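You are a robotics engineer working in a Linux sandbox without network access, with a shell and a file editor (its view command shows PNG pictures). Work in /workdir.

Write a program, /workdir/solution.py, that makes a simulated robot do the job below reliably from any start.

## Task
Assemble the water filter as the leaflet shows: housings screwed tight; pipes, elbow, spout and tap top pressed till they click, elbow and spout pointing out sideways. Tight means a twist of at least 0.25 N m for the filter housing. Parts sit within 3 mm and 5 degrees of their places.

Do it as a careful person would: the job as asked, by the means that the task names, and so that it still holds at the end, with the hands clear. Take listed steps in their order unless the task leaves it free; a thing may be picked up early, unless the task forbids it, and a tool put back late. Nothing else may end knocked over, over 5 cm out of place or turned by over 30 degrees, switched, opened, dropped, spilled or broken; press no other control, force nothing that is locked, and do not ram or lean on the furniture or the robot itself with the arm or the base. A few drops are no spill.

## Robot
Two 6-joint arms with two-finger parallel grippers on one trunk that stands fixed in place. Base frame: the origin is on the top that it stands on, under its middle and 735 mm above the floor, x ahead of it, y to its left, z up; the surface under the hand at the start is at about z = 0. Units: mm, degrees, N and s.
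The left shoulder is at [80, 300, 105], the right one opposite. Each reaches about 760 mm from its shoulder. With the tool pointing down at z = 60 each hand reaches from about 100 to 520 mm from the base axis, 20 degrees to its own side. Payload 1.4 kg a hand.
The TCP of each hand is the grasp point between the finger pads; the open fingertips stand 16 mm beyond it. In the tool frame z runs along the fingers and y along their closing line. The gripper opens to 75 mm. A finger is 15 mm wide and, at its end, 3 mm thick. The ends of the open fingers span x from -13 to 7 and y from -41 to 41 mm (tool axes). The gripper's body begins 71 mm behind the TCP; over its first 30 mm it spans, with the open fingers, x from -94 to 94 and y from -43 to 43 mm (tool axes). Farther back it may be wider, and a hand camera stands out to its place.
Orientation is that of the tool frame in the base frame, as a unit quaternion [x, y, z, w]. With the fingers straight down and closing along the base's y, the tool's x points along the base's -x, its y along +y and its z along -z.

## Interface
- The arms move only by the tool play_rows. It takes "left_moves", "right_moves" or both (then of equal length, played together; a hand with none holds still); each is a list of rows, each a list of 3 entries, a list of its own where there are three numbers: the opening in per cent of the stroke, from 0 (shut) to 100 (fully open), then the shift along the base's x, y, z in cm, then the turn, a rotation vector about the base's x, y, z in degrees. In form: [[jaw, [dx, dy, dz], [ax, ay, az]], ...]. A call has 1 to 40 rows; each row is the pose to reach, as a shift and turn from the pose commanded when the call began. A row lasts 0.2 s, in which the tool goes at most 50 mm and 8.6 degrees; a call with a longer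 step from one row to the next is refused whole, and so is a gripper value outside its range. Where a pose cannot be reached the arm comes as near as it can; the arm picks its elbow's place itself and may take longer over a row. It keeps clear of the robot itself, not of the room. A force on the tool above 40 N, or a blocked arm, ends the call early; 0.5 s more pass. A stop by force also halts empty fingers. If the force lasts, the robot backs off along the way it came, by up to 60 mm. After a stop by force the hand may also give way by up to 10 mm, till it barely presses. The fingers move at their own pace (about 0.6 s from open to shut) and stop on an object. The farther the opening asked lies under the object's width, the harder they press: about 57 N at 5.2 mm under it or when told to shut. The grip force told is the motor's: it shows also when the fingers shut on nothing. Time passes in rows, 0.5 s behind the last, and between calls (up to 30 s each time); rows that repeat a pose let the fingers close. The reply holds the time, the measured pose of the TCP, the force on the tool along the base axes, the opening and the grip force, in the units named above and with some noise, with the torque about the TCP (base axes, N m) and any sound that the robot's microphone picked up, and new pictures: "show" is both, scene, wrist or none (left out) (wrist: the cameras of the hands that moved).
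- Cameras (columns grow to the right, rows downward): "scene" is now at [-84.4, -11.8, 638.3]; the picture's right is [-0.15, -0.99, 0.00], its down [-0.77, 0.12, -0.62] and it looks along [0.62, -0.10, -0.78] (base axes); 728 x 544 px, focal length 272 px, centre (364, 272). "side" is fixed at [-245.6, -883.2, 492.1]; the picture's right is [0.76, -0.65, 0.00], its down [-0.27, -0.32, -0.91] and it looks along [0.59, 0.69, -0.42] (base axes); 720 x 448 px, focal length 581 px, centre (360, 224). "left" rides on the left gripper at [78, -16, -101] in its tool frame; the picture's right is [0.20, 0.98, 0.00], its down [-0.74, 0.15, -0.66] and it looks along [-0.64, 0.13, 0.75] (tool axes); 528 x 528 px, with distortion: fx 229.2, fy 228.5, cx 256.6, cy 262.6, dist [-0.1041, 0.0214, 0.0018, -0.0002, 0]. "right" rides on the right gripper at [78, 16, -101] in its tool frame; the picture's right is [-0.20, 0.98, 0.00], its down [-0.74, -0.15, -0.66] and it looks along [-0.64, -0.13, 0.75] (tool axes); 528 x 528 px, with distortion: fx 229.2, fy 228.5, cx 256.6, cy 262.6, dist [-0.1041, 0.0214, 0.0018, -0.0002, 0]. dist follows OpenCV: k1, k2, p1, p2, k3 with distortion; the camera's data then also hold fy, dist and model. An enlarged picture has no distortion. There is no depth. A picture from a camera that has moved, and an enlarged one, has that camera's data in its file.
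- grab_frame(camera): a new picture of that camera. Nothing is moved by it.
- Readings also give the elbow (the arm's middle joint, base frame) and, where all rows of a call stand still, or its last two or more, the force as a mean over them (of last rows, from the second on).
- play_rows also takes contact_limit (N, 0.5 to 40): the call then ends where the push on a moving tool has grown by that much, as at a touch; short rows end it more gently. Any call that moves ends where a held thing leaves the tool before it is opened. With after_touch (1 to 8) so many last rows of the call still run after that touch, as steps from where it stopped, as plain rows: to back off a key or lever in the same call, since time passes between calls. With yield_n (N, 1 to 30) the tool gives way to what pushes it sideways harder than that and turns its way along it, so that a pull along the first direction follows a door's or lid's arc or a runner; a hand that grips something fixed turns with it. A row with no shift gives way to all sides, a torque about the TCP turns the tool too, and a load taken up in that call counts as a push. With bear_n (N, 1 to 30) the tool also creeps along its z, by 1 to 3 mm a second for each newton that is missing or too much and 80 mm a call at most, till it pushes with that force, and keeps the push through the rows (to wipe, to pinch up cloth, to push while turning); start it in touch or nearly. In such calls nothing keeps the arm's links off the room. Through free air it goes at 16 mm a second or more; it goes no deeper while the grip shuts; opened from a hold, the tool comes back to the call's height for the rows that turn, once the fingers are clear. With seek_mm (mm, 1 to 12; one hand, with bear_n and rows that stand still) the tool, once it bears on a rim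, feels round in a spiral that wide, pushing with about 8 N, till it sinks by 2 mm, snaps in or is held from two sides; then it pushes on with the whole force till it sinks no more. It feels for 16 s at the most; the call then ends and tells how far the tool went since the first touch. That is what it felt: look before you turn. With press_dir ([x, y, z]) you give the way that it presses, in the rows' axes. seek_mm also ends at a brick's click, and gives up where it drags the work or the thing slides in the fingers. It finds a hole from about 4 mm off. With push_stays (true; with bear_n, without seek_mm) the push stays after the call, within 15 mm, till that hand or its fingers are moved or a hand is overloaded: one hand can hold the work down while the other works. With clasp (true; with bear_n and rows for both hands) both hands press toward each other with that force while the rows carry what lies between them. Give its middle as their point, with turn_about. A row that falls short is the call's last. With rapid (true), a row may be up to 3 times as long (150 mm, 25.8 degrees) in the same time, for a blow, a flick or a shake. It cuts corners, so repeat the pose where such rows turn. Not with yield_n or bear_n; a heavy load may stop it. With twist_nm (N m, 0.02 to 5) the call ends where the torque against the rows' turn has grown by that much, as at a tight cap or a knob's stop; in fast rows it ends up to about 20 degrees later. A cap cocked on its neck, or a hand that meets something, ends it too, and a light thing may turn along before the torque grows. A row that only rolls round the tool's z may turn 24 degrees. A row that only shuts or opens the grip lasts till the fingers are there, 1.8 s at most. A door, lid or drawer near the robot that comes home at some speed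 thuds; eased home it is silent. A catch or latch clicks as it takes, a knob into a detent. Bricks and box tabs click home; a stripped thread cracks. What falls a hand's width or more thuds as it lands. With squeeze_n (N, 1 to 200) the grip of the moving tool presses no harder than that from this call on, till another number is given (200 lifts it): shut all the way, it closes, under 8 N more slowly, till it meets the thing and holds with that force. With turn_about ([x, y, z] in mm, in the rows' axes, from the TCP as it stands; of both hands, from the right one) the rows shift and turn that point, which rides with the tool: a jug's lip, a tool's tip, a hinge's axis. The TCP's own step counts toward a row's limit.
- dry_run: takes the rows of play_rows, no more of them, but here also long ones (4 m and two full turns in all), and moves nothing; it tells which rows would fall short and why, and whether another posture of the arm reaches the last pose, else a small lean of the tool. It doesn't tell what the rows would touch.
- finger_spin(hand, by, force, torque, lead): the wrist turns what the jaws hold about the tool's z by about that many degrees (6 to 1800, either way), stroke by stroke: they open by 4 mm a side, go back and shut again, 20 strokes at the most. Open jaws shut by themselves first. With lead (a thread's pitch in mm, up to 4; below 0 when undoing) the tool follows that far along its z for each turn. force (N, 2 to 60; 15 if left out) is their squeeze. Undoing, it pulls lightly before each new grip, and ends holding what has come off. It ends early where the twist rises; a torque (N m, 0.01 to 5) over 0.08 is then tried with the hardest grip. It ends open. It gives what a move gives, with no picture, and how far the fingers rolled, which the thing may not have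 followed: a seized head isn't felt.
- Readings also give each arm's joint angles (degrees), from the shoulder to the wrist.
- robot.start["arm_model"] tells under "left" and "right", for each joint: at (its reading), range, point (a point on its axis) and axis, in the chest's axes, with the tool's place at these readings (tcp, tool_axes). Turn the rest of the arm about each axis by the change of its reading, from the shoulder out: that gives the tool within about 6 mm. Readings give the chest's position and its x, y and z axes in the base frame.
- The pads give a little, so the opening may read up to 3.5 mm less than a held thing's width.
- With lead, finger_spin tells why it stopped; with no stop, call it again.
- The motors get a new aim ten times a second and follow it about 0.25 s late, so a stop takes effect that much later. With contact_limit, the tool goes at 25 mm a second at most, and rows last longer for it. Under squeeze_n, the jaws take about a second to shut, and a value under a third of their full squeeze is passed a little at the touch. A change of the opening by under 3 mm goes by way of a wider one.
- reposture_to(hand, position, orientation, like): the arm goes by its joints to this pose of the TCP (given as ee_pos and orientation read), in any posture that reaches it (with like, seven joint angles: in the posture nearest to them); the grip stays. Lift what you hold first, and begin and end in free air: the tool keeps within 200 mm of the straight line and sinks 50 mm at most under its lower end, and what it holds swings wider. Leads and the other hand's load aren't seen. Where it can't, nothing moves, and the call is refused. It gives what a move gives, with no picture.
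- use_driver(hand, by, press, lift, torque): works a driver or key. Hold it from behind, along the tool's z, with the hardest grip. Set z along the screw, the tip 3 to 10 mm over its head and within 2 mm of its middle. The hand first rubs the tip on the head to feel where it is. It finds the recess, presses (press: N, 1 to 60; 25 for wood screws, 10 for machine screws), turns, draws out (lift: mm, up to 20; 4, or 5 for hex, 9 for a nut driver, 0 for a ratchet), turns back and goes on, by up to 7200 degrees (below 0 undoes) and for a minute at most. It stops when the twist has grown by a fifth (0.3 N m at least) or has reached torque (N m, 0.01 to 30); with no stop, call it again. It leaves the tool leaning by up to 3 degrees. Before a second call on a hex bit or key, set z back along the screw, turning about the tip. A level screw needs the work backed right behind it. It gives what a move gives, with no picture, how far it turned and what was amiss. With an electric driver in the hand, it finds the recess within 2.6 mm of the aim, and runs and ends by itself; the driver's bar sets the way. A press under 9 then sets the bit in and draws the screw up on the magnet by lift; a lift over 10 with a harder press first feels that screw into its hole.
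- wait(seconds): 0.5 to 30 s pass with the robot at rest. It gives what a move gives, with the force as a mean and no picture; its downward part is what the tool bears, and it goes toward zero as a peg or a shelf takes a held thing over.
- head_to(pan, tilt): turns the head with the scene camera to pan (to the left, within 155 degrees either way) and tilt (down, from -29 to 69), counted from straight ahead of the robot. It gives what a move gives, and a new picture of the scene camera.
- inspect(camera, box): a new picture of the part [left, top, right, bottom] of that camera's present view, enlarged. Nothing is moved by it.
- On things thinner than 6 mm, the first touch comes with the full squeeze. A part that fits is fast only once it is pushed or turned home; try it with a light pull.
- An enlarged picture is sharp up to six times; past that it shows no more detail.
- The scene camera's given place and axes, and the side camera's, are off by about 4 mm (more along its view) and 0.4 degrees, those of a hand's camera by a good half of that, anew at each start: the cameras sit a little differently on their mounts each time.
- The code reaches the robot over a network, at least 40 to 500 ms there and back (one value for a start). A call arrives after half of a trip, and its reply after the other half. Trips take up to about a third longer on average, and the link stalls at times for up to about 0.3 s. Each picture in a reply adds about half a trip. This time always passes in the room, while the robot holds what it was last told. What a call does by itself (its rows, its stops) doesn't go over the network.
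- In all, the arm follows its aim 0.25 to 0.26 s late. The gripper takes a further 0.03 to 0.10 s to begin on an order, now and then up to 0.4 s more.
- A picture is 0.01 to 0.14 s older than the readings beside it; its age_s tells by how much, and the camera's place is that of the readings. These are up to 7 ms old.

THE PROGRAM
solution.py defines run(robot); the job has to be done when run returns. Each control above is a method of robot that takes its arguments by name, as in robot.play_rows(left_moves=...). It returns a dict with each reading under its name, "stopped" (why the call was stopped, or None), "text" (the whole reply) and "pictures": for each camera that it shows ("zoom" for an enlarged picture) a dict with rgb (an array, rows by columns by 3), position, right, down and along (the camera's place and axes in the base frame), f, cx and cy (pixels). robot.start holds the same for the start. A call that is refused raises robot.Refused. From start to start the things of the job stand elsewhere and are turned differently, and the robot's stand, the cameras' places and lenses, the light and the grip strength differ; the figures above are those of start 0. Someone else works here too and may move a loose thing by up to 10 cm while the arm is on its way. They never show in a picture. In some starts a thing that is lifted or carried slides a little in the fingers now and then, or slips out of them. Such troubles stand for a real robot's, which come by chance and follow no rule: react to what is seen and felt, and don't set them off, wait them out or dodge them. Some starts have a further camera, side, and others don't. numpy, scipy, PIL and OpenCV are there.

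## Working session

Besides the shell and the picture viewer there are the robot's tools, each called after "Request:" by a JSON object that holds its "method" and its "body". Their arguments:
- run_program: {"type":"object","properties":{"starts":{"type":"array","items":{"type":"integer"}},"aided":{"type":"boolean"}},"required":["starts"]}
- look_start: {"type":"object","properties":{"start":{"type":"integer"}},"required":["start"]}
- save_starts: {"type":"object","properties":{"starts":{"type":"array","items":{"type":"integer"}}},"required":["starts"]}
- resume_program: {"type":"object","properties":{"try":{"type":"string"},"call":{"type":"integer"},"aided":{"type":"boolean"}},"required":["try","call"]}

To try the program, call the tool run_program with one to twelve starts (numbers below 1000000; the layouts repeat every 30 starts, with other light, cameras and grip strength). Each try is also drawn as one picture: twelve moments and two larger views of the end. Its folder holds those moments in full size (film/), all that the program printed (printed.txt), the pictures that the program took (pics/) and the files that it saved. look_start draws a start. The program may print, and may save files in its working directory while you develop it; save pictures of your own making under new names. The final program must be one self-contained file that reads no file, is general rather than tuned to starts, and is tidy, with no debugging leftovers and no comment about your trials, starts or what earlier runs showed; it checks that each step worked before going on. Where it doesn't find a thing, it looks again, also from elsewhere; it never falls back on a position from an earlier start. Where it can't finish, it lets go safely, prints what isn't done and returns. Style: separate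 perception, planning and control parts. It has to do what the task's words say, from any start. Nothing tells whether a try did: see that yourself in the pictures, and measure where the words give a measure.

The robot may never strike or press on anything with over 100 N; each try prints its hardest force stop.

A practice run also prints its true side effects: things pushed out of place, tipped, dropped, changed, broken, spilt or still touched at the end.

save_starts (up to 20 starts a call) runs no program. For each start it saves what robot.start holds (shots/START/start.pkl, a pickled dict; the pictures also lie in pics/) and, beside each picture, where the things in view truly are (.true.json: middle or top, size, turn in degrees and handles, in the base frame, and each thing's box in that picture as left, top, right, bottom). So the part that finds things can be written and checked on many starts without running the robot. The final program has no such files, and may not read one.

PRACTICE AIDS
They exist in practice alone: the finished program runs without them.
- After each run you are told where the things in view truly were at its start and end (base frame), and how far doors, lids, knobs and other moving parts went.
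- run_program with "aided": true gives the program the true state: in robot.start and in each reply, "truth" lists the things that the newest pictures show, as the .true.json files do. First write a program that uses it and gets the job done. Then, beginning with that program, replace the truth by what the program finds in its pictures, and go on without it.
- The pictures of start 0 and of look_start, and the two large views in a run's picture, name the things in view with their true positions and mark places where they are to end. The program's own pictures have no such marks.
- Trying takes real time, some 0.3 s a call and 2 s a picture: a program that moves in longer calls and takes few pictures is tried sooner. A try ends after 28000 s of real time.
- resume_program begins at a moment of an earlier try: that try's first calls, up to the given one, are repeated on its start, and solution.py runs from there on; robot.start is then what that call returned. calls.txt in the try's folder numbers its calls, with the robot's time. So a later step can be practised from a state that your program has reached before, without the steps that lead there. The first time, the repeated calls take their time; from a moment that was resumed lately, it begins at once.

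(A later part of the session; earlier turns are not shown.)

```bash
cd /workdir && ls && wc -l src/* exp/*.py
```

```text
exp
mont.py
pics
runs
shots
solution.py
src
start0
v
      0 src/__pycache__
    169 src/s10_geometry.py
    216 src/s20_shapes.py
    207 src/s25_catalogue.py
    273 src/s30_vision.py
     38 exp/basefit.py
     29 exp/basefit2.py
     20 exp/basefit3.py
     20 exp/dev.py
     41 exp/dims.py
     50 exp/e1.py
     43 exp/e2.py
     51 exp/e3.py
     33 exp/e4.py
     24 exp/fix1.py
     28 exp/fix2.py
     18 exp/fix3.py
     14 exp/fix4.py
     23 exp/grip1.py
     20 exp/kin0.py
      5 exp/kin2.py
     27 exp/kin3.py
     35 exp/kinfit.py
     16 exp/meas.py
     52 exp/partfit.py
     10 exp/top.py
   1462 totalwc: src/__pycache__: Is a directory
```

```bash
cd /workdir && cat src/s10_geometry.py src/s20_shapes.py
```

```text
import copy
import functools
import itertools
import math
import time  #DEV

import cv2
import numpy as np
from scipy.spatial import ConvexHull
from scipy.spatial.transform import Rotation

# ======================================================================================
# GEOMETRY: poses are 4 x 4 matrices in millimetres; most helpers take stacks of them.
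# ======================================================================================

DEG = math.pi / 180.0
EX, EY, EZ = np.eye(3)


def unit(v):
    v = np.asarray(v, float)
    return v / np.maximum(np.linalg.norm(v, axis=-1, keepdims=True), 1e-12)


def norm(v):
    return np.linalg.norm(v, axis=-1)


def pose(rotation=None, position=None):
    rotation = np.eye(3) if rotation is None else np.asarray(rotation, float)
    position = np.zeros(3) if position is None else np.asarray(position, float)
    out = np.zeros(np.broadcast_shapes(rotation.shape[:-2], position.shape[:-1]) + (4, 4))
    out[..., :3, :3], out[..., :3, 3], out[..., 3, 3] = rotation, position, 1.0
    return out


def shift(x=0.0, y=0.0, z=0.0):
    return pose(position=np.stack(np.broadcast_arrays(x, y, z), -1))


def turn(axis, angle):
    """Rotation about the coordinate axis 0, 1 or 2."""
    angle = np.asarray(angle, float)
    out = np.zeros(angle.shape + (4, 4))
    i, j = (axis + 1) % 3, (axis + 2) % 3
    out[..., axis, axis] = out[..., 3, 3] = 1.0
    out[..., i, i] = out[..., j, j] = np.cos(angle)
    out[..., j, i], out[..., i, j] = np.sin(angle), -np.sin(angle)
    return out


def inverse(T):
    Rt = np.swapaxes(T[..., :3, :3], -1, -2)
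    return pose(Rt, -(Rt @ T[..., :3, 3:])[..., 0])


def apply(T, points):
    """Points (n, 3) moved by one pose or by a stack of poses."""
    points = np.asarray(points, float)
    if points.ndim == 1:
        return T[..., :3, :3] @ points + T[..., :3, 3]
    return points @ np.swapaxes(T[..., :3, :3], -1, -2) + T[..., None, :3, 3]


def exp_rotation(vector):
    return cv2.Rodrigues(np.asarray(vector, float))[0]


def log_rotation(R):
    return Rotation.from_matrix(R).as_rotvec()


def nudged(T, step):
    """The pose shifted by step[:3] and turned about its own origin by step[3:], in outer axes."""
    return pose(exp_rotation(step[3:]) @ T[:3, :3], T[:3, 3] + step[:3])


def difference(A, B):
    """The step with nudged(B, step) == A."""
    return np.r_[A[:3, 3] - B[:3, 3], log_rotation(A[:3, :3] @ B[:3, :3].T)]


def between(A, B, share):
    return nudged(A, difference(B, A) * share)


def lifted(T, vector):
    return pose(T[..., :3, :3], T[..., :3, 3] + vector)


def angle_between(a, b):
    return np.arccos(np.clip(np.sum(unit(a) * unit(b), -1), -1.0, 1.0))


def wrap(angle):
    return (angle + math.pi) % (2 * math.pi) - math.pi


def frame_along(z, x_hint=EX):
    """A rotation whose third column is z and whose first lies toward x_hint."""
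    z = unit(z)
    x = x_hint - z * (z @ x_hint)
    if norm(x) < 1e-6:
        x = np.cross(z, EY if abs(z[1]) < 0.9 else EX)
    x = unit(x)
    return np.stack([x, np.cross(z, x), z], 1)


# ======================================================================================
# KINEMATICS: joints are (yaw, shoulder, elbow, pitch, swing, roll) in radians.
# ======================================================================================

HANDS = ("left", "right")
ARM_FOOT = {"left": np.array([60.0, 300.0, 0.0]), "right": np.array([60.0, -300.0, 0.0])}
LINKS = [(20.0, 0.0, 105.0), (0.0, 0.0, 264.0), (-60.0, 0.0, 245.0), (0.0, 0.0, 74.0), (0.0, 0.0, 0.0)]
WRIST_TO_TCP = np.array([44.0, 0.0, 166.3])
JOINT_AXES = (2, 1, 1, 1, 0, 2)
JOINT_LOW = np.array([-145.0, -88.0, 2.0, -88.0, -88.0, -118.0]) * DEG
JOINT_HIGH = np.array([145.0, 118.0, 175.0, 88.0, 88.0, 118.0]) * DEG


def other(hand):
    return "left" if hand == "right" else "right"


def link_frames(hand, q):
    """The frames behind each of the six joints, and the tool frame."""
    q = np.asarray(q, float)
    frames = [pose(position=ARM_FOOT[hand]) @ turn(2, q[..., 0])]
    for k in range(1, 6):
        frames.append(frames[-1] @ (pose(position=LINKS[k - 1]) @ turn(JOINT_AXES[k], q[..., k])))
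    return frames + [frames[-1] @ pose(position=WRIST_TO_TCP)]


def forward(hand, q):
    return link_frames(hand, q)[-1]


def solve_joints(hand, T):
    """Joints for tool poses, and how far they stay from their limits (below 0: out of reach)."""
    R = T[..., :3, :3]
    wrist = T[..., :3, 3] - R @ WRIST_TO_TCP - ARM_FOOT[hand]
    yaw = np.arctan2(wrist[..., 1], wrist[..., 0])
    M = turn(2, -yaw)[..., :3, :3] @ R
    pitch = np.arctan2(M[..., 0, 2], M[..., 2, 2])
    swing = np.arcsin(np.clip(-M[..., 1, 2], -1.0, 1.0))
    roll = np.arctan2(M[..., 1, 0], M[..., 1, 1])
    radius = np.hypot(wrist[..., 0], wrist[..., 1])
    out = radius - LINKS[0][0] - LINKS[3][2] * np.sin(pitch)
    up = wrist[..., 2] - LINKS[0][2] - LINKS[3][2] * np.cos(pitch)
    upper, fore = LINKS[1][2], math.hypot(LINKS[2][0], LINKS[2][2])
    cosine = (out ** 2 + up ** 2 - upper ** 2 - fore ** 2) / (2 * upper * fore)
    bend = np.arccos(np.clip(cosine, -1.0, 1.0))
    shoulder = np.arctan2(out, up) - np.arctan2(fore * np.sin(bend), upper + fore * np.cos(bend))
    elbow = bend + math.atan2(-LINKS[2][0], LINKS[2][2])
    q = np.stack([yaw, shoulder, elbow, wrap(pitch - shoulder - elbow), swing, roll], -1)
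    margin = np.minimum(q - JOINT_LOW, JOINT_HIGH - q).min(-1)
    margin = np.minimum(margin, np.minimum(bend - 14 * DEG, (radius - 60.0) / 200.0))
    return q, np.minimum(margin, (76 * DEG - np.abs(swing)))


def joints_from_reading(hand, angles):
    a = np.asarray(angles, float) * DEG
    side = 1.0 if hand == "right" else -1.0
    return np.array([side * a[0], a[1], a[3], a[4], side * (a[5] - math.pi / 2), side * a[6]])


def pose_from_reading(reading, hand):
    return pose(Rotation.from_quat(reading[hand + "_orientation"]).as_matrix(), reading[hand + "_ee_pos"])
from s10_geometry import *  #DEV

# ======================================================================================
# SHAPES: every part is a set of round solids, which is all that the edge fitter needs.
# ======================================================================================

ANY, NEUTRAL, RED, GREEN, BLUE, ORANGE, WHITE, BLACK, CHROME = range(9)


def circle(axes, count):
    """Unit vectors round the third of the axes."""
    t = (np.arange(count) + 0.5) * 2 * math.pi / count
    return np.c_[np.cos(t), np.sin(t)] @ axes[:, :2].T


def rod(a, b, radius, tint, end_radius=None, bore=0.0, rims=(1, 1), bores=(1, 1), clear=False):
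    """A cylinder or cone from a to b; a number stands for a point on the z axis."""
    a, b = (np.array([0.0, 0.0, p]) if np.isscalar(p) else np.array(p, float) for p in (a, b))
    return dict(a=a, b=b, ra=radius, rb=radius if end_radius is None else end_radius, bore=bore,
                tint=tint, rims=rims, bores=bores if bore else (0, 0), clear=clear)


class Rods:
    """Round solids as arrays, for sight lines and distances."""

    def __init__(self, a, b, radius, bore):
        self.a, self.b = np.reshape(a, (-1, 3)), np.reshape(b, (-1, 3))
        self.radius, self.bore = np.asarray(radius, float), np.asarray(bore, float)
        self.length, self.axis = norm(self.b - self.a), unit(self.b - self.a)

    @staticmethod
    def of(solids):
        return Rods(*([solid[key] for solid in solids] for key in ("a", "b", "ra", "bore")))

    def moved(self, T):
        return Rods(apply(T, self.a), apply(T, self.b), self.radius, self.bore)

    def subset(self, keep):
        return Rods(self.a[keep], self.b[keep], self.radius[keep], self.bore[keep])

    def hide(self, points, eye):
        """Which points lie behind a solid, seen from the eye."""
        if not len(self.a) or not len(points):
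            return np.zeros(len(points), bool)
        ray, start = points - eye, eye - self.a
        along, height = ray @ self.axis.T, np.sum(start * self.axis, 1)
        along = np.where(np.abs(along) < 1e-6, 1e-6, along)
        t0, t1 = -height / along, (self.length - height) / along
        a = np.maximum(np.sum(ray * ray, 1)[:, None] - along ** 2, 1e-9)
        middle = -(ray @ start.T - along * height) / a
        miss = np.sum(start * start, 1) - height ** 2 - a * middle ** 2
        half = np.sqrt(np.maximum(self.radius ** 2 - miss, 0.0) / a)
        enter = np.maximum(np.maximum(np.minimum(t0, t1), middle - half), 0.0)
        leave = np.minimum(np.minimum(np.maximum(t0, t1), middle + half), 1.0)
        hole = np.sqrt(np.maximum(self.bore ** 2 - miss, 0.0) / a)
        return ((leave > enter) & ((enter < middle - hole) | (leave > middle + hole))).any(1)

    def distance(self, points):
        """Signed distance of points (n, 3) from the nearest solid."""
        height = points @ self.axis.T - np.sum(self.a * self.axis, 1)
        square = np.sum(points ** 2, 1)[:, None] - 2 * points @ self.a.T + np.sum(self.a ** 2, 1)
        radial = np.sqrt(np.maximum(square - height ** 2, 0.0))
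        out = np.maximum(radial - self.radius, np.where(self.bore > 8.0, self.bore, -1e3) - radial)
        over = np.abs(height - self.length / 2) - self.length / 2
        return (np.sqrt(np.maximum(out, 0.0) ** 2 + np.maximum(over, 0.0) ** 2)
                + np.minimum(np.maximum(out, over), 0.0)).min(1)

    def hulls(self):
        """For each solid, points that span it."""
        rims = [radius * circle(frame_along(axis), 16) for radius, axis in zip(self.radius, self.axis)]
        return [np.r_[a + rim, b + rim] for a, b, rim in zip(self.a, self.b, rims)]

    def bounds(self):
        spread = self.radius[:, None] * np.sqrt(np.maximum(1.0 - self.axis ** 2, 0.0))
        return (np.minimum(self.a, self.b) - spread).min(0), (np.maximum(self.a, self.b) + spread).max(0)


class Block:
    """A convex solid, by its corners and as the half spaces normal . x <= offset."""

    def __init__(self, corners, planes=None):
        self.corners = np.asarray(corners, float)
        if planes is None:
            faces = np.unique(ConvexHull(self.corners).equations.round(5), axis=0)
            planes = faces[:, :3], -faces[:, 3]
        self.normals, self.offsets = planes

    @staticmethod
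    def box(low, high):
        return Block(list(itertools.product(*zip(low, high))))

    def moved(self, T):
        normals = self.normals @ T[:3, :3].T
        return Block(apply(T, self.corners), (normals, self.offsets + normals @ T[:3, 3]))

    def hide(self, points, eye):
        speed, room = (points - eye) @ self.normals.T, self.offsets - self.normals @ eye
        t = room / np.where(np.abs(speed) < 1e-9, 1e-9, speed)
        return np.where(speed < -1e-9, t, 0.0).max(1).clip(0.0) < np.where(speed < -1e-9, 1.0, t).min(1).clip(None, 1.0)

    def distance(self, points):
        return (self.normals @ points.T - self.offsets[:, None]).max(0)

    def hulls(self):
        return [self.corners]

    def bounds(self):
        return self.corners.min(0), self.corners.max(0)


class Obstacles:
    """A set of Rods and Blocks."""

    def __init__(self, solids):
        self.solids = list(solids)
        self.low, self.high = np.array([solid.bounds() for solid in self.solids]).transpose(1, 0, 2)

    def gaps(self, points, radii=0.0, far=25.0):
        """The gap between each sphere (..., 3) and the nearest solid, up to far."""
        flat = points.reshape(-1, 3)
        gaps = np.full(len(flat), float(far))
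        if not len(flat):
            return gaps.reshape(points.shape[:-1])
        radii = np.broadcast_to(radii, points.shape[:-1]).ravel()
        low, high = ((flat.T + sign * (radii + far)).astype(np.float32) for sign in (-1, 1))
        for k in np.nonzero((self.low < high.max(1)).all(1) & (self.high > low.min(1)).all(1))[0]:
            a, b = self.low[k].astype(np.float32), self.high[k].astype(np.float32)
            near = np.nonzero((low[2] < b[2]) & (low[1] < b[1]) & (high[1] > a[1])
                              & (low[0] < b[0]) & (high[0] > a[0]))[0]
            if len(near):
                gaps[near] = np.minimum(gaps[near], self.solids[k].distance(flat[near]) - radii[near])
        return gaps.reshape(points.shape[:-1])


def thinned(points, spacing):
    """A subset that leaves none of the points farther away than spacing."""
    chosen, gaps = [], norm(points - points.mean(0)) + 1e3
    while gaps.max() > spacing:
        chosen.append(gaps.argmax())
        gaps = np.minimum(gaps, norm(points - points[chosen[-1]]))
    return points[chosen]


class Shape:
    """The solids of a part, and its straight edges as (a, b, outward, tint)."""

    def __init__(self, solids, lines=(), blocks=()):
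        self.solids, self.lines, self.blocks = solids, lines, blocks
        get = lambda key: np.array([s[key] for s in solids])
        self.rods = Rods(get("a"), get("b"), (get("ra") + get("rb")) / 2, get("bore"))
        solid = ~get("clear")
        self.opaque = Rods(self.rods.a, self.rods.b, np.minimum(get("ra"), get("rb")), get("bore")).subset(solid)
        self._samples = {}
        self.tints = set(get("tint").tolist())
        self.skin = np.concatenate([a + t * (b - a) + radial * (ra + t * (rb - ra))
                                    for a, b, ra, rb in zip(get("a"), get("b"), get("ra"), get("rb"))
                                    for radial in [circle(frame_along(b - a), max(8, int(1.5 * ra)))]
                                    for t in np.linspace(0.0, 1.0, 2 + int(norm(b - a) / 6))])
        self.middle = (self.skin.max(0) + self.skin.min(0)) / 2
        self.reach = norm(self.skin - self.middle).max()

    def samples(self, step):
        """Points on the creases, and stations along the round sides."""
        if step not in self._samples:
            creases, sides = [], []
            for s in self.solids:
                length, F = norm(s["b"] - s["a"]), frame_along(s["b"] - s["a"])
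                for end, centre, outer, cap in ((0, s["a"], s["ra"], -F[:, 2]), (1, s["b"], s["rb"], F[:, 2])):
                    for radius, way, used in ((outer, 1.0, s["rims"][end]), (s["bore"], -1.0, s["bores"][end])):
                        if used:
                            n = max(8, int(2 * math.pi * radius / step))
                            radial = circle(F, n)
                            creases.append(np.c_[centre + radius * radial, np.cross(F[:, 2], radial), way * radial,
                                                 np.tile(cap, (n, 1)), np.full(n, s["tint"])])
                n = max(1, round(length / step))
                if length > 1.8:
                    t = ((np.arange(n) + 0.5) / n)[:, None]
                    sides.append(np.c_[s["a"] + t * (s["b"] - s["a"]), np.tile(F[:, 2], (n, 1)),
                                       s["ra"] + t * (s["rb"] - s["ra"]), np.full(n, (s["rb"] - s["ra"]) / length),
                                       np.full(n, s["tint"])])
            for a, b, outward, cap, tint in self.lines:
                a, b = np.array(a, float), np.array(b, float)
                n = max(2, int(norm(b - a) / step / 2))
                creases.append(np.c_[a + ((np.arange(n) + 0.5) / n)[:, None] * (b - a),
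                                     np.tile(np.r_[unit(b - a), outward, cap, tint], (n, 1))])
            c, s = np.concatenate(creases), np.concatenate(sides)
            self._samples[step] = (
                dict(point=c[:, :3], tangent=c[:, 3:6], side=c[:, 6:9], cap=c[:, 9:12], tint=c[:, 12].astype(int)),
                dict(centre=s[:, :3], axis=s[:, 3:6], radius=s[:, 6:7], slope=s[:, 7:8], tint=s[:, 8].astype(int)))
        return self._samples[step]

    def outline(self, eye, step):
        """The edges seen from the eye (part frame): points, tangents, outward directions, tints, and
        whether they bound the solid."""
        crease, side = self.samples(step)
        sight = unit(eye - crease["point"])
        side_seen, cap_seen = np.sum(sight * crease["side"], 1) > 0, np.sum(sight * crease["cap"], 1) > 0
        keep = side_seen | cap_seen
        to_eye = eye - side["centre"]
        to_eye = to_eye - side["axis"] * np.sum(to_eye * side["axis"], 1, keepdims=True)
        cosine = np.minimum(side["radius"] / np.maximum(norm(to_eye)[:, None], 1e-6), 1.0)
        front, across = unit(to_eye) * cosine, np.cross(side["axis"], unit(to_eye)) * np.sqrt(1 - cosine ** 2)
        seen = np.tile(cosine[:, 0] < 0.9, 2)
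        radial = np.r_[front + across, front - across][seen]
        twice = lambda v: np.concatenate([v, v])[seen]
        points = np.r_[crease["point"][keep], twice(side["centre"]) + twice(side["radius"]) * radial]
        tangents = np.r_[crease["tangent"][keep], unit(twice(side["axis"]) + twice(side["slope"]) * radial)]
        outward = np.r_[unit(crease["side"] + crease["cap"])[keep], radial]
        lift = np.r_[crease["side"][keep] * 0.4, radial * 0.4]
        tints = np.r_[crease["tint"][keep], twice(side["tint"])]
        bounds = np.r_[(side_seen != cap_seen)[keep], np.ones(len(radial), bool)]
        probe = points + lift + 0.6 * unit(eye - points)
        hidden = self.opaque.hide(probe, eye)
        for block in self.blocks:
            hidden |= block.hide(probe, eye)
        return tuple(v[~hidden] for v in (points, tangents, outward, tints, bounds))
```

```bash
cd /workdir && cat src/s25_catalogue.py
```

```text
from s20_shapes import *  #DEV

# ======================================================================================
# CATALOGUE: the parts, the base, the work board and the robot's own body.
# A part's frame has its origin at the bottom and z up, as it stands once it is fitted.
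# ======================================================================================


def tipped(*degrees, axis=0):
    return [turn(axis, angle * DEG) for angle in degrees]


class Kind:
    """A sort of part.
    grips: (a, b, half width, closing direction or None for any) lines along which it may be pinched.
    rests: the ways it lies on a flat top. leans: further ways to look for it.
    entry: how far it slides into its place. hover: the height above its place from which it is lowered.
    drop: how far above its place it may be let go. finish: what makes it fast."""

    def __init__(self, name, solids, colour, grips, rests, entry, drop, leans=(), twin=None, is_round=True,
                 hover=None, finish=None, body=None):
        self.name, self.shape, self.colour, self.grips = name, Shape(solids), colour, grips
        self.rests, self.leans, self.is_round, self.finish = rests, list(leans), is_round, finish
        self.entry, self.drop, self.hover = entry, drop, hover or entry + 11.0
        self.twins = np.array([np.eye(4)] + ([] if twin is None else [twin]))
        self.body = Rods.of(body) if body else self.shape.rods
        self.hull = thinned(self.shape.skin, np.clip(self.shape.reach / 5, 4.0, 10.0))

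    def equals(self, steps):
        """Moves that leave the part looking the same."""
        spins = turn(2, np.arange(steps if self.is_round else 1) * 2 * math.pi / steps)
        return (self.twins[:, None] @ spins).reshape(-1, 4, 4)

    def apart(self, A, B):
        """The distance and the angle between two poses of the part."""
        best = []
        for twin in self.twins:
            C = A @ twin
            angle = angle_between(C[:3, 2], B[:3, 2]) if self.is_round else norm(difference(C, B)[3:])
            best.append((angle, norm(apply(C, self.shape.middle) - apply(B, self.shape.middle))))
        return min(best)[::-1]


def end_for_end(length):
    return shift(z=length) @ turn(0, math.pi)


def cartridge_kind(name, tint):
    return Kind(name, [rod(0, 100, 18.05, tint, bore=6.1)], tint, [(30, 100, 18.0, None)], tipped(0, 90),
                entry=24.1, drop=3.0, twin=end_for_end(100.0))


def spout_solids():
    arc = [(30 - 30 * math.cos(t), 0, 143 + 30 * math.sin(t)) for t in np.linspace(0, math.pi, 9)]
    bends = [(0, 0, 52)] + arc + [(60, 0, 128)]
    return ([rod(0, 14, 4.8, CHROME, rims=(1, 0)), rod(14, 46, 12.0, CHROME), rod(46, 52, 12.0, CHROME, 5.5, rims=(0, 0))]
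            + [rod(a, b, 5.0, CHROME, rims=(0, b is bends[-1])) for a, b in zip(bends, bends[1:])])


def pipe_solids():
    solids = [rod((-14.5, 0, 26.4), (14.5, 0, 26.4), 6.0, BLUE, rims=(0, 0))]
    for x in (-20, 20):
        solids += [rod((x, 0, 0), (x, 0, 13.2), 3.85, BLUE, rims=(1, 0)), rod((x, 0, 13.2), (x, 0, 34.5), 6.5, NEUTRAL)]
    return solids


RING = Kind("seal ring", [rod(0, 4.6, 29.5, RED, bore=24.7)], RED, [(0, 4.6, 29.5, None)], tipped(0),
            entry=16.9, drop=8.0, leans=tipped(15, 30, 45, 60, 80), twin=end_for_end(4.6))
SEDIMENT = cartridge_kind("white sediment cartridge", WHITE)
CARBON = cartridge_kind("black carbon cartridge", BLACK)
RESIN = cartridge_kind("orange resin cartridge", ORANGE)
GUIDE = Kind("top guide", [rod(0, 9.5, 5.4, NEUTRAL, rims=(1, 0)), rod(9.5, 19.8, 16.0, NEUTRAL),
                           rod(19.8, 23, 16.0, NEUTRAL, 13.0, rims=(0, 1))], NEUTRAL,
             [(9.5, 19.8, 16.0, None)], tipped(0, 90, 180), entry=9.5, drop=2.0, leans=tipped(41))
HOUSING = Kind("housing", [rod(0, 16, 27.6, BLUE, bore=25.4), rod(16, 96.7, 27.2, ANY, rims=(0, 0), clear=True),
                           rod(96.7, 116, 27.4, BLUE), rod(116, 119, 27.4, BLUE, 24.5, rims=(0, 1))], BLUE,
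               [(40, 116, 27.4, None)], tipped(0, 90, 180), entry=12.3, drop=14.0, hover=122.0, finish="screw",
               body=[rod(0, 119, 27.6, BLUE)])
PIPE = Kind("link pipe", pipe_solids(), BLUE,
            [((-13, 0, 26.4), (13, 0, 26.4), 6.0, None), (13.2, 34.5, 26.5, EX)], tipped(0, 90, 180),
            entry=13.2, drop=7.0, leans=tipped(60, 120), twin=turn(2, math.pi), is_round=False, finish="click")
ELBOW = Kind("elbow", [rod(0, 13.2, 3.85, GREEN, rims=(1, 0)), rod(13.2, 36.5, 7.2, GREEN),
                       rod((5, 0, 28.2), (26.2, 0, 28.2), 5.2, GREEN, rims=(0, 1))], GREEN,
             [(13.2, 36.5, 7.2, None), ((8, 0, 28.2), (26.2, 0, 28.2), 5.2, None)], tipped(90, -90),
             entry=13.2, drop=7.0, leans=tipped(0, 180, 55, -55), is_round=False, finish="click")
TRIM = Kind("trim ring", [rod(0, 11.5, 20.0, CHROME, bore=10.65)], CHROME, [(0, 11.5, 20.0, None)], tipped(0),
            entry=12.8, drop=6.0, leans=tipped(25, 50, 90), twin=end_for_end(11.5))
SPOUT = Kind("spout", spout_solids(), CHROME, [(14, 46, 12.0, None), (54, 140, 5.0, None)], tipped(93, -93),
             entry=14.0, drop=5.0, is_round=False, finish="click")
SPOUT_STEM = Shape(spout_solids()[:4])
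TAP = Kind("tap top", [rod(0, 20, 16.0, BLUE, bore=4.0, bores=(1, 0)), rod(20, 22, 16.0, BLUE, 14.0, rims=(0, 1))],
           BLUE, [(0, 20, 16.0, None)], tipped(0, 90, 180), entry=12.9, drop=6.0, leans=tipped(25), finish="click")

# The base's frame: origin in the middle of its top, x toward the spout.
NECKS = [(x, 27.0) for x in (-110.0, -25.0, 60.0)]
SOCKETS = [(x, -44.0) for x in (-140.0, -87.5, -47.5, -2.5, 37.5)]
BASE_HEIGHT = 36.7
BASE_BLOCK = Block.box((-165, -70, -BASE_HEIGHT), (165, 70, 0))


def upright(xy, height, radius, bore=0.0, foot=0.0, tint=NEUTRAL, rims=(1, 1)):
    return rod((*xy, foot), (*xy, height), radius, tint, bore=bore, rims=rims, bores=(0, 1))


def base_shape():
    solids = [upright(xy, 16.9, 23.75, 19.4) for xy in NECKS] + [upright(xy, 24.1, 5.42, rims=(0, 1)) for xy in NECKS]
    solids += [upright(xy, 9.6, 8.43, 4.3) for xy in SOCKETS] + [upright((135, 30), 12.8, 9.9, 5.33)]
    solids += [upright((135, -40), 3.5, 11.0), upright((135, -40), 16.4, 3.6, foot=3.5, tint=ANY, rims=(0, 1))]
    lines = [((-158, s * 69.85, -2.9), (158, s * 69.85, -2.9), s * EY, EZ, NEUTRAL) for s in (1, -1)]
    lines += [((s * 164.7, -63, -2.9), (s * 164.7, 63, -2.9), s * EX, EZ, NEUTRAL) for s in (1, -1)]
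    return Shape(solids, lines, [Block.box((-162, -67, -BASE_HEIGHT), (162, 67, -3.5))])


BASE = base_shape()

# The leaflet's steps in their order: the kind of part and its place on the base.
STEPS = ([(RING, shift(*xy)) for xy in NECKS]
         + [(kind, shift(*xy)) for kind, xy in zip((SEDIMENT, CARBON, RESIN), NECKS)]
         + [(GUIDE, shift(*xy, 90.5)) for xy in NECKS]
         + [(HOUSING, shift(*xy, 4.6)) for xy in NECKS]
         + [(PIPE, shift(x, -44.0, -3.6)) for x in (-67.5, 17.5)]
         + [(ELBOW, shift(-140.0, -44.0, -3.6) @ turn(2, math.pi)), (TRIM, shift(135.0, 30.0)),
            (SPOUT, shift(135.0, 30.0, -1.2)), (TAP, shift(135.0, -40.0, 3.5))])

# The board's frame: origin on its top, x away from the robot. Holders, leaflet and walls are fixed to it.
BOARD_TOP = 12.0
BOARD_BLOCK = Block.box((-133.5, -449, -60), (371, 449, 0))
LEAFLET_BLOCK = Block([(x, y, z) for y in (-19, -443) for x, z in ((177, 0), (330, 264), (371, 264), (371, 0))])
HOLDERS = [[upright((-78.8, y), 12.3, 11.15, 6.1) for y in (225.1, 310.2, 395.2)],
           [upright((6.2, y), 10.6, 9.9, 4.7) for y in (-214.9, -254.9, -299.9, -339.9)] + [upright((8.2, -406.8), 10.6, 9.9, 4.7)],
           [upright((96.4, -240.0), 31.5, 17.0, 12.6)]]
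RAILS = [rod((x, y - 31, 4.8), (x, y + 31, 4.8), 3.2, NEUTRAL) for x in (-95.5, -63.0) for y in (-225, -310, -395)]
BOARD = Shape(sum(HOLDERS, []), [((-133.3, -440, -1), (-133.3, 440, -1), -EX, EZ, ANY),
                                 ((371.4, 20, -1), (371.4, 440, -1), EX, EZ, ANY),
                                 ((-120, 449.1, -1), (360, 449.1, -1), EY, EZ, ANY),
                                 ((-120, -449.1, -1), (150, -449.1, -1), -EY, EZ, ANY),
                                 ((177.1, -20, 2), (177.1, -441, 2), -EZ, -EX, NEUTRAL)])
TABLE_HALF_WIDTH = 620.0
BOARD_SOLIDS = ([BOARD_BLOCK, LEAFLET_BLOCK, Rods.of(RAILS)] + [Rods.of(group) for group in HOLDERS]
                + [Block.box((372, -2000, -500), (900, 2000, 1500)),
                   Block.box((-1500, TABLE_HALF_WIDTH + 5, -500), (900, 2000, 1500))])

# What stands still in the robot's frame: the table, the head's pole and the feet of the arms.
TABLE_BLOCK = Block.box((-2000, -2000, -500), (2000, 2000, 0))
ROBOT_SOLIDS = [Rods.of([rod((0, 0, 0), (0, 0, 40), 58, ANY), rod((0, 0, 0), (-90, 0, 700), 34, ANY)])]
for foot in ARM_FOOT.values():
    ROBOT_SOLIDS += [Block.box(foot + (-38, -105, -5), foot + (42, 105, 8)),
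                     Rods.of([rod(foot, foot + (0, 0, 70), 46, ANY)])]

# The hand in the tool frame. A finger by its sections: z, the x of its back edge, its thickness.
FINGER_FRONT, FINGER_TIP, FULL_OPENING = 6.5, 16.0, 75.0
FINGER_SECTIONS = np.array([(16, -8, 3), (8, -13, 4.5), (0, -20, 6), (-10, -29, 8), (-23, -40, 12), (-42, -61, 18),
                            (-53, -96, 23), (-68, -96, 23)], float)


def finger_back(z):
    return np.interp(-z, -FINGER_SECTIONS[:, 0], FINGER_SECTIONS[:, 1])


def hand_spheres():
    """Rows of x, y, z, radius, the finger that the sphere moves with, and the gap to leave round it."""
    rows = []
    for z in (14.4, 10.5, 5.5, -1.5, -10.5, -22.0, -37.0, -56.0):
        r = np.interp(-z, -FINGER_SECTIONS[:, 0], FINGER_SECTIONS[:, 2]) / 2
        back, front = finger_back(z) + r, FINGER_FRONT - r
        rows += [(x, side * r, z, r, side, np.interp(-z, (-10, 20, 56), (0.7, 2.0, 4.0))) for side in (1, -1)
                 for x in np.linspace(back, front, 2 + int((front - back) / max(5.0, 2.2 * r)))]
    rows += [(x, y, -75, 15, 0, 4) for x in (-80, -56, -32, -9) for y in (-29, 0, 29)]
    rows += [(-44, 0, z, 30, 0, 5) for z in (-105, -135, -165)] + [(-80, 0, -97, 17, 0, 5)]
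    rows += [(x, 0, -116 + 0.1 * x, 11, 0, 4) for x in (-5, 15, 35, 55)] + [(78, 0, -104, 22, 0, 4)]
    return np.array(rows, float)


HAND = hand_spheres()
CAMERA_SIDE = {"left": -16.0, "right": 16.0}
# Spheres that cover the arm: the link that they ride on, x, y, z, radius.
ARM = np.array([(1, 0, 0, z, 46) for z in (130, 195, 264)] + [(2, -55, 0, z, 42) for z in (15, 70, 130, 190)]
               + [(2, -60, y, 245, 36) for y in (-18, 18)] + [(3, 0, 0, 40, 36), (3, 0, 0, 74, 36), (3, -55, 0, 74, 34)], float)


def hand_points(hand, opening):
    """The centres of the hand's spheres in the tool frame, for one opening or for several."""
    points = HAND[:, :3] + np.asarray(opening, float)[..., None, None] / 2 * HAND[:, 4:5] * EY
    points[..., 1] += CAMERA_SIDE[hand] * np.clip((HAND[:, 0] + 5) / 83, 0, 1) * (HAND[:, 2] < -100)
    return points


def arm_points(frames):
    return np.stack([apply(frames[int(row[0])], row[1:4]) for row in ARM], -2)


def arm_solid(hand, q):
    """A whole arm as rods."""
    f = link_frames(hand, q)
    ends = [((0, 0, 0, 50), (0, 20, 0, 105), 46), ((1, 0, 0, -25), (1, 0, 0, 290), 46), ((2, -55, 0, -20), (2, -60, 0, 270), 42),
            ((3, 0, 0, 0), (3, -15, 0, 100), 46), ((6, -44, 0, -166), (6, -44, 0, -55), 62), ((6, -12, 0, -60), (6, -4, 0, 16), 52),
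            ((6, -10, 0, -112), (6, 96, 0, -104), 34)]
    return Rods.of([rod(apply(f[a[0]], a[1:]), apply(f[b[0]], b[1:]), radius, ANY) for a, b, radius in ends])


@functools.lru_cache(maxsize=64)
def finger_screens(opening):
    """The two fingers as solids that hide things from the hand's camera, a little larger than they are."""
    front = [(x, y, z + 2.0 * (z > 15)) for z, back, thick in FINGER_SECTIONS[:6]
             for x in (back - 2.0, FINGER_FRONT + 1.5) for y in (-0.8, thick + 2.0)]
    rear = [(x, y, z) for x in (-98, FINGER_FRONT + 1.5) for y in (-1, 25) for z in (-48, -70)]
    return [Block((np.array(corners) + (0, opening / 2, 0)) * (1, side, 1)) for side in (1, -1) for corners in (front, rear)]
```

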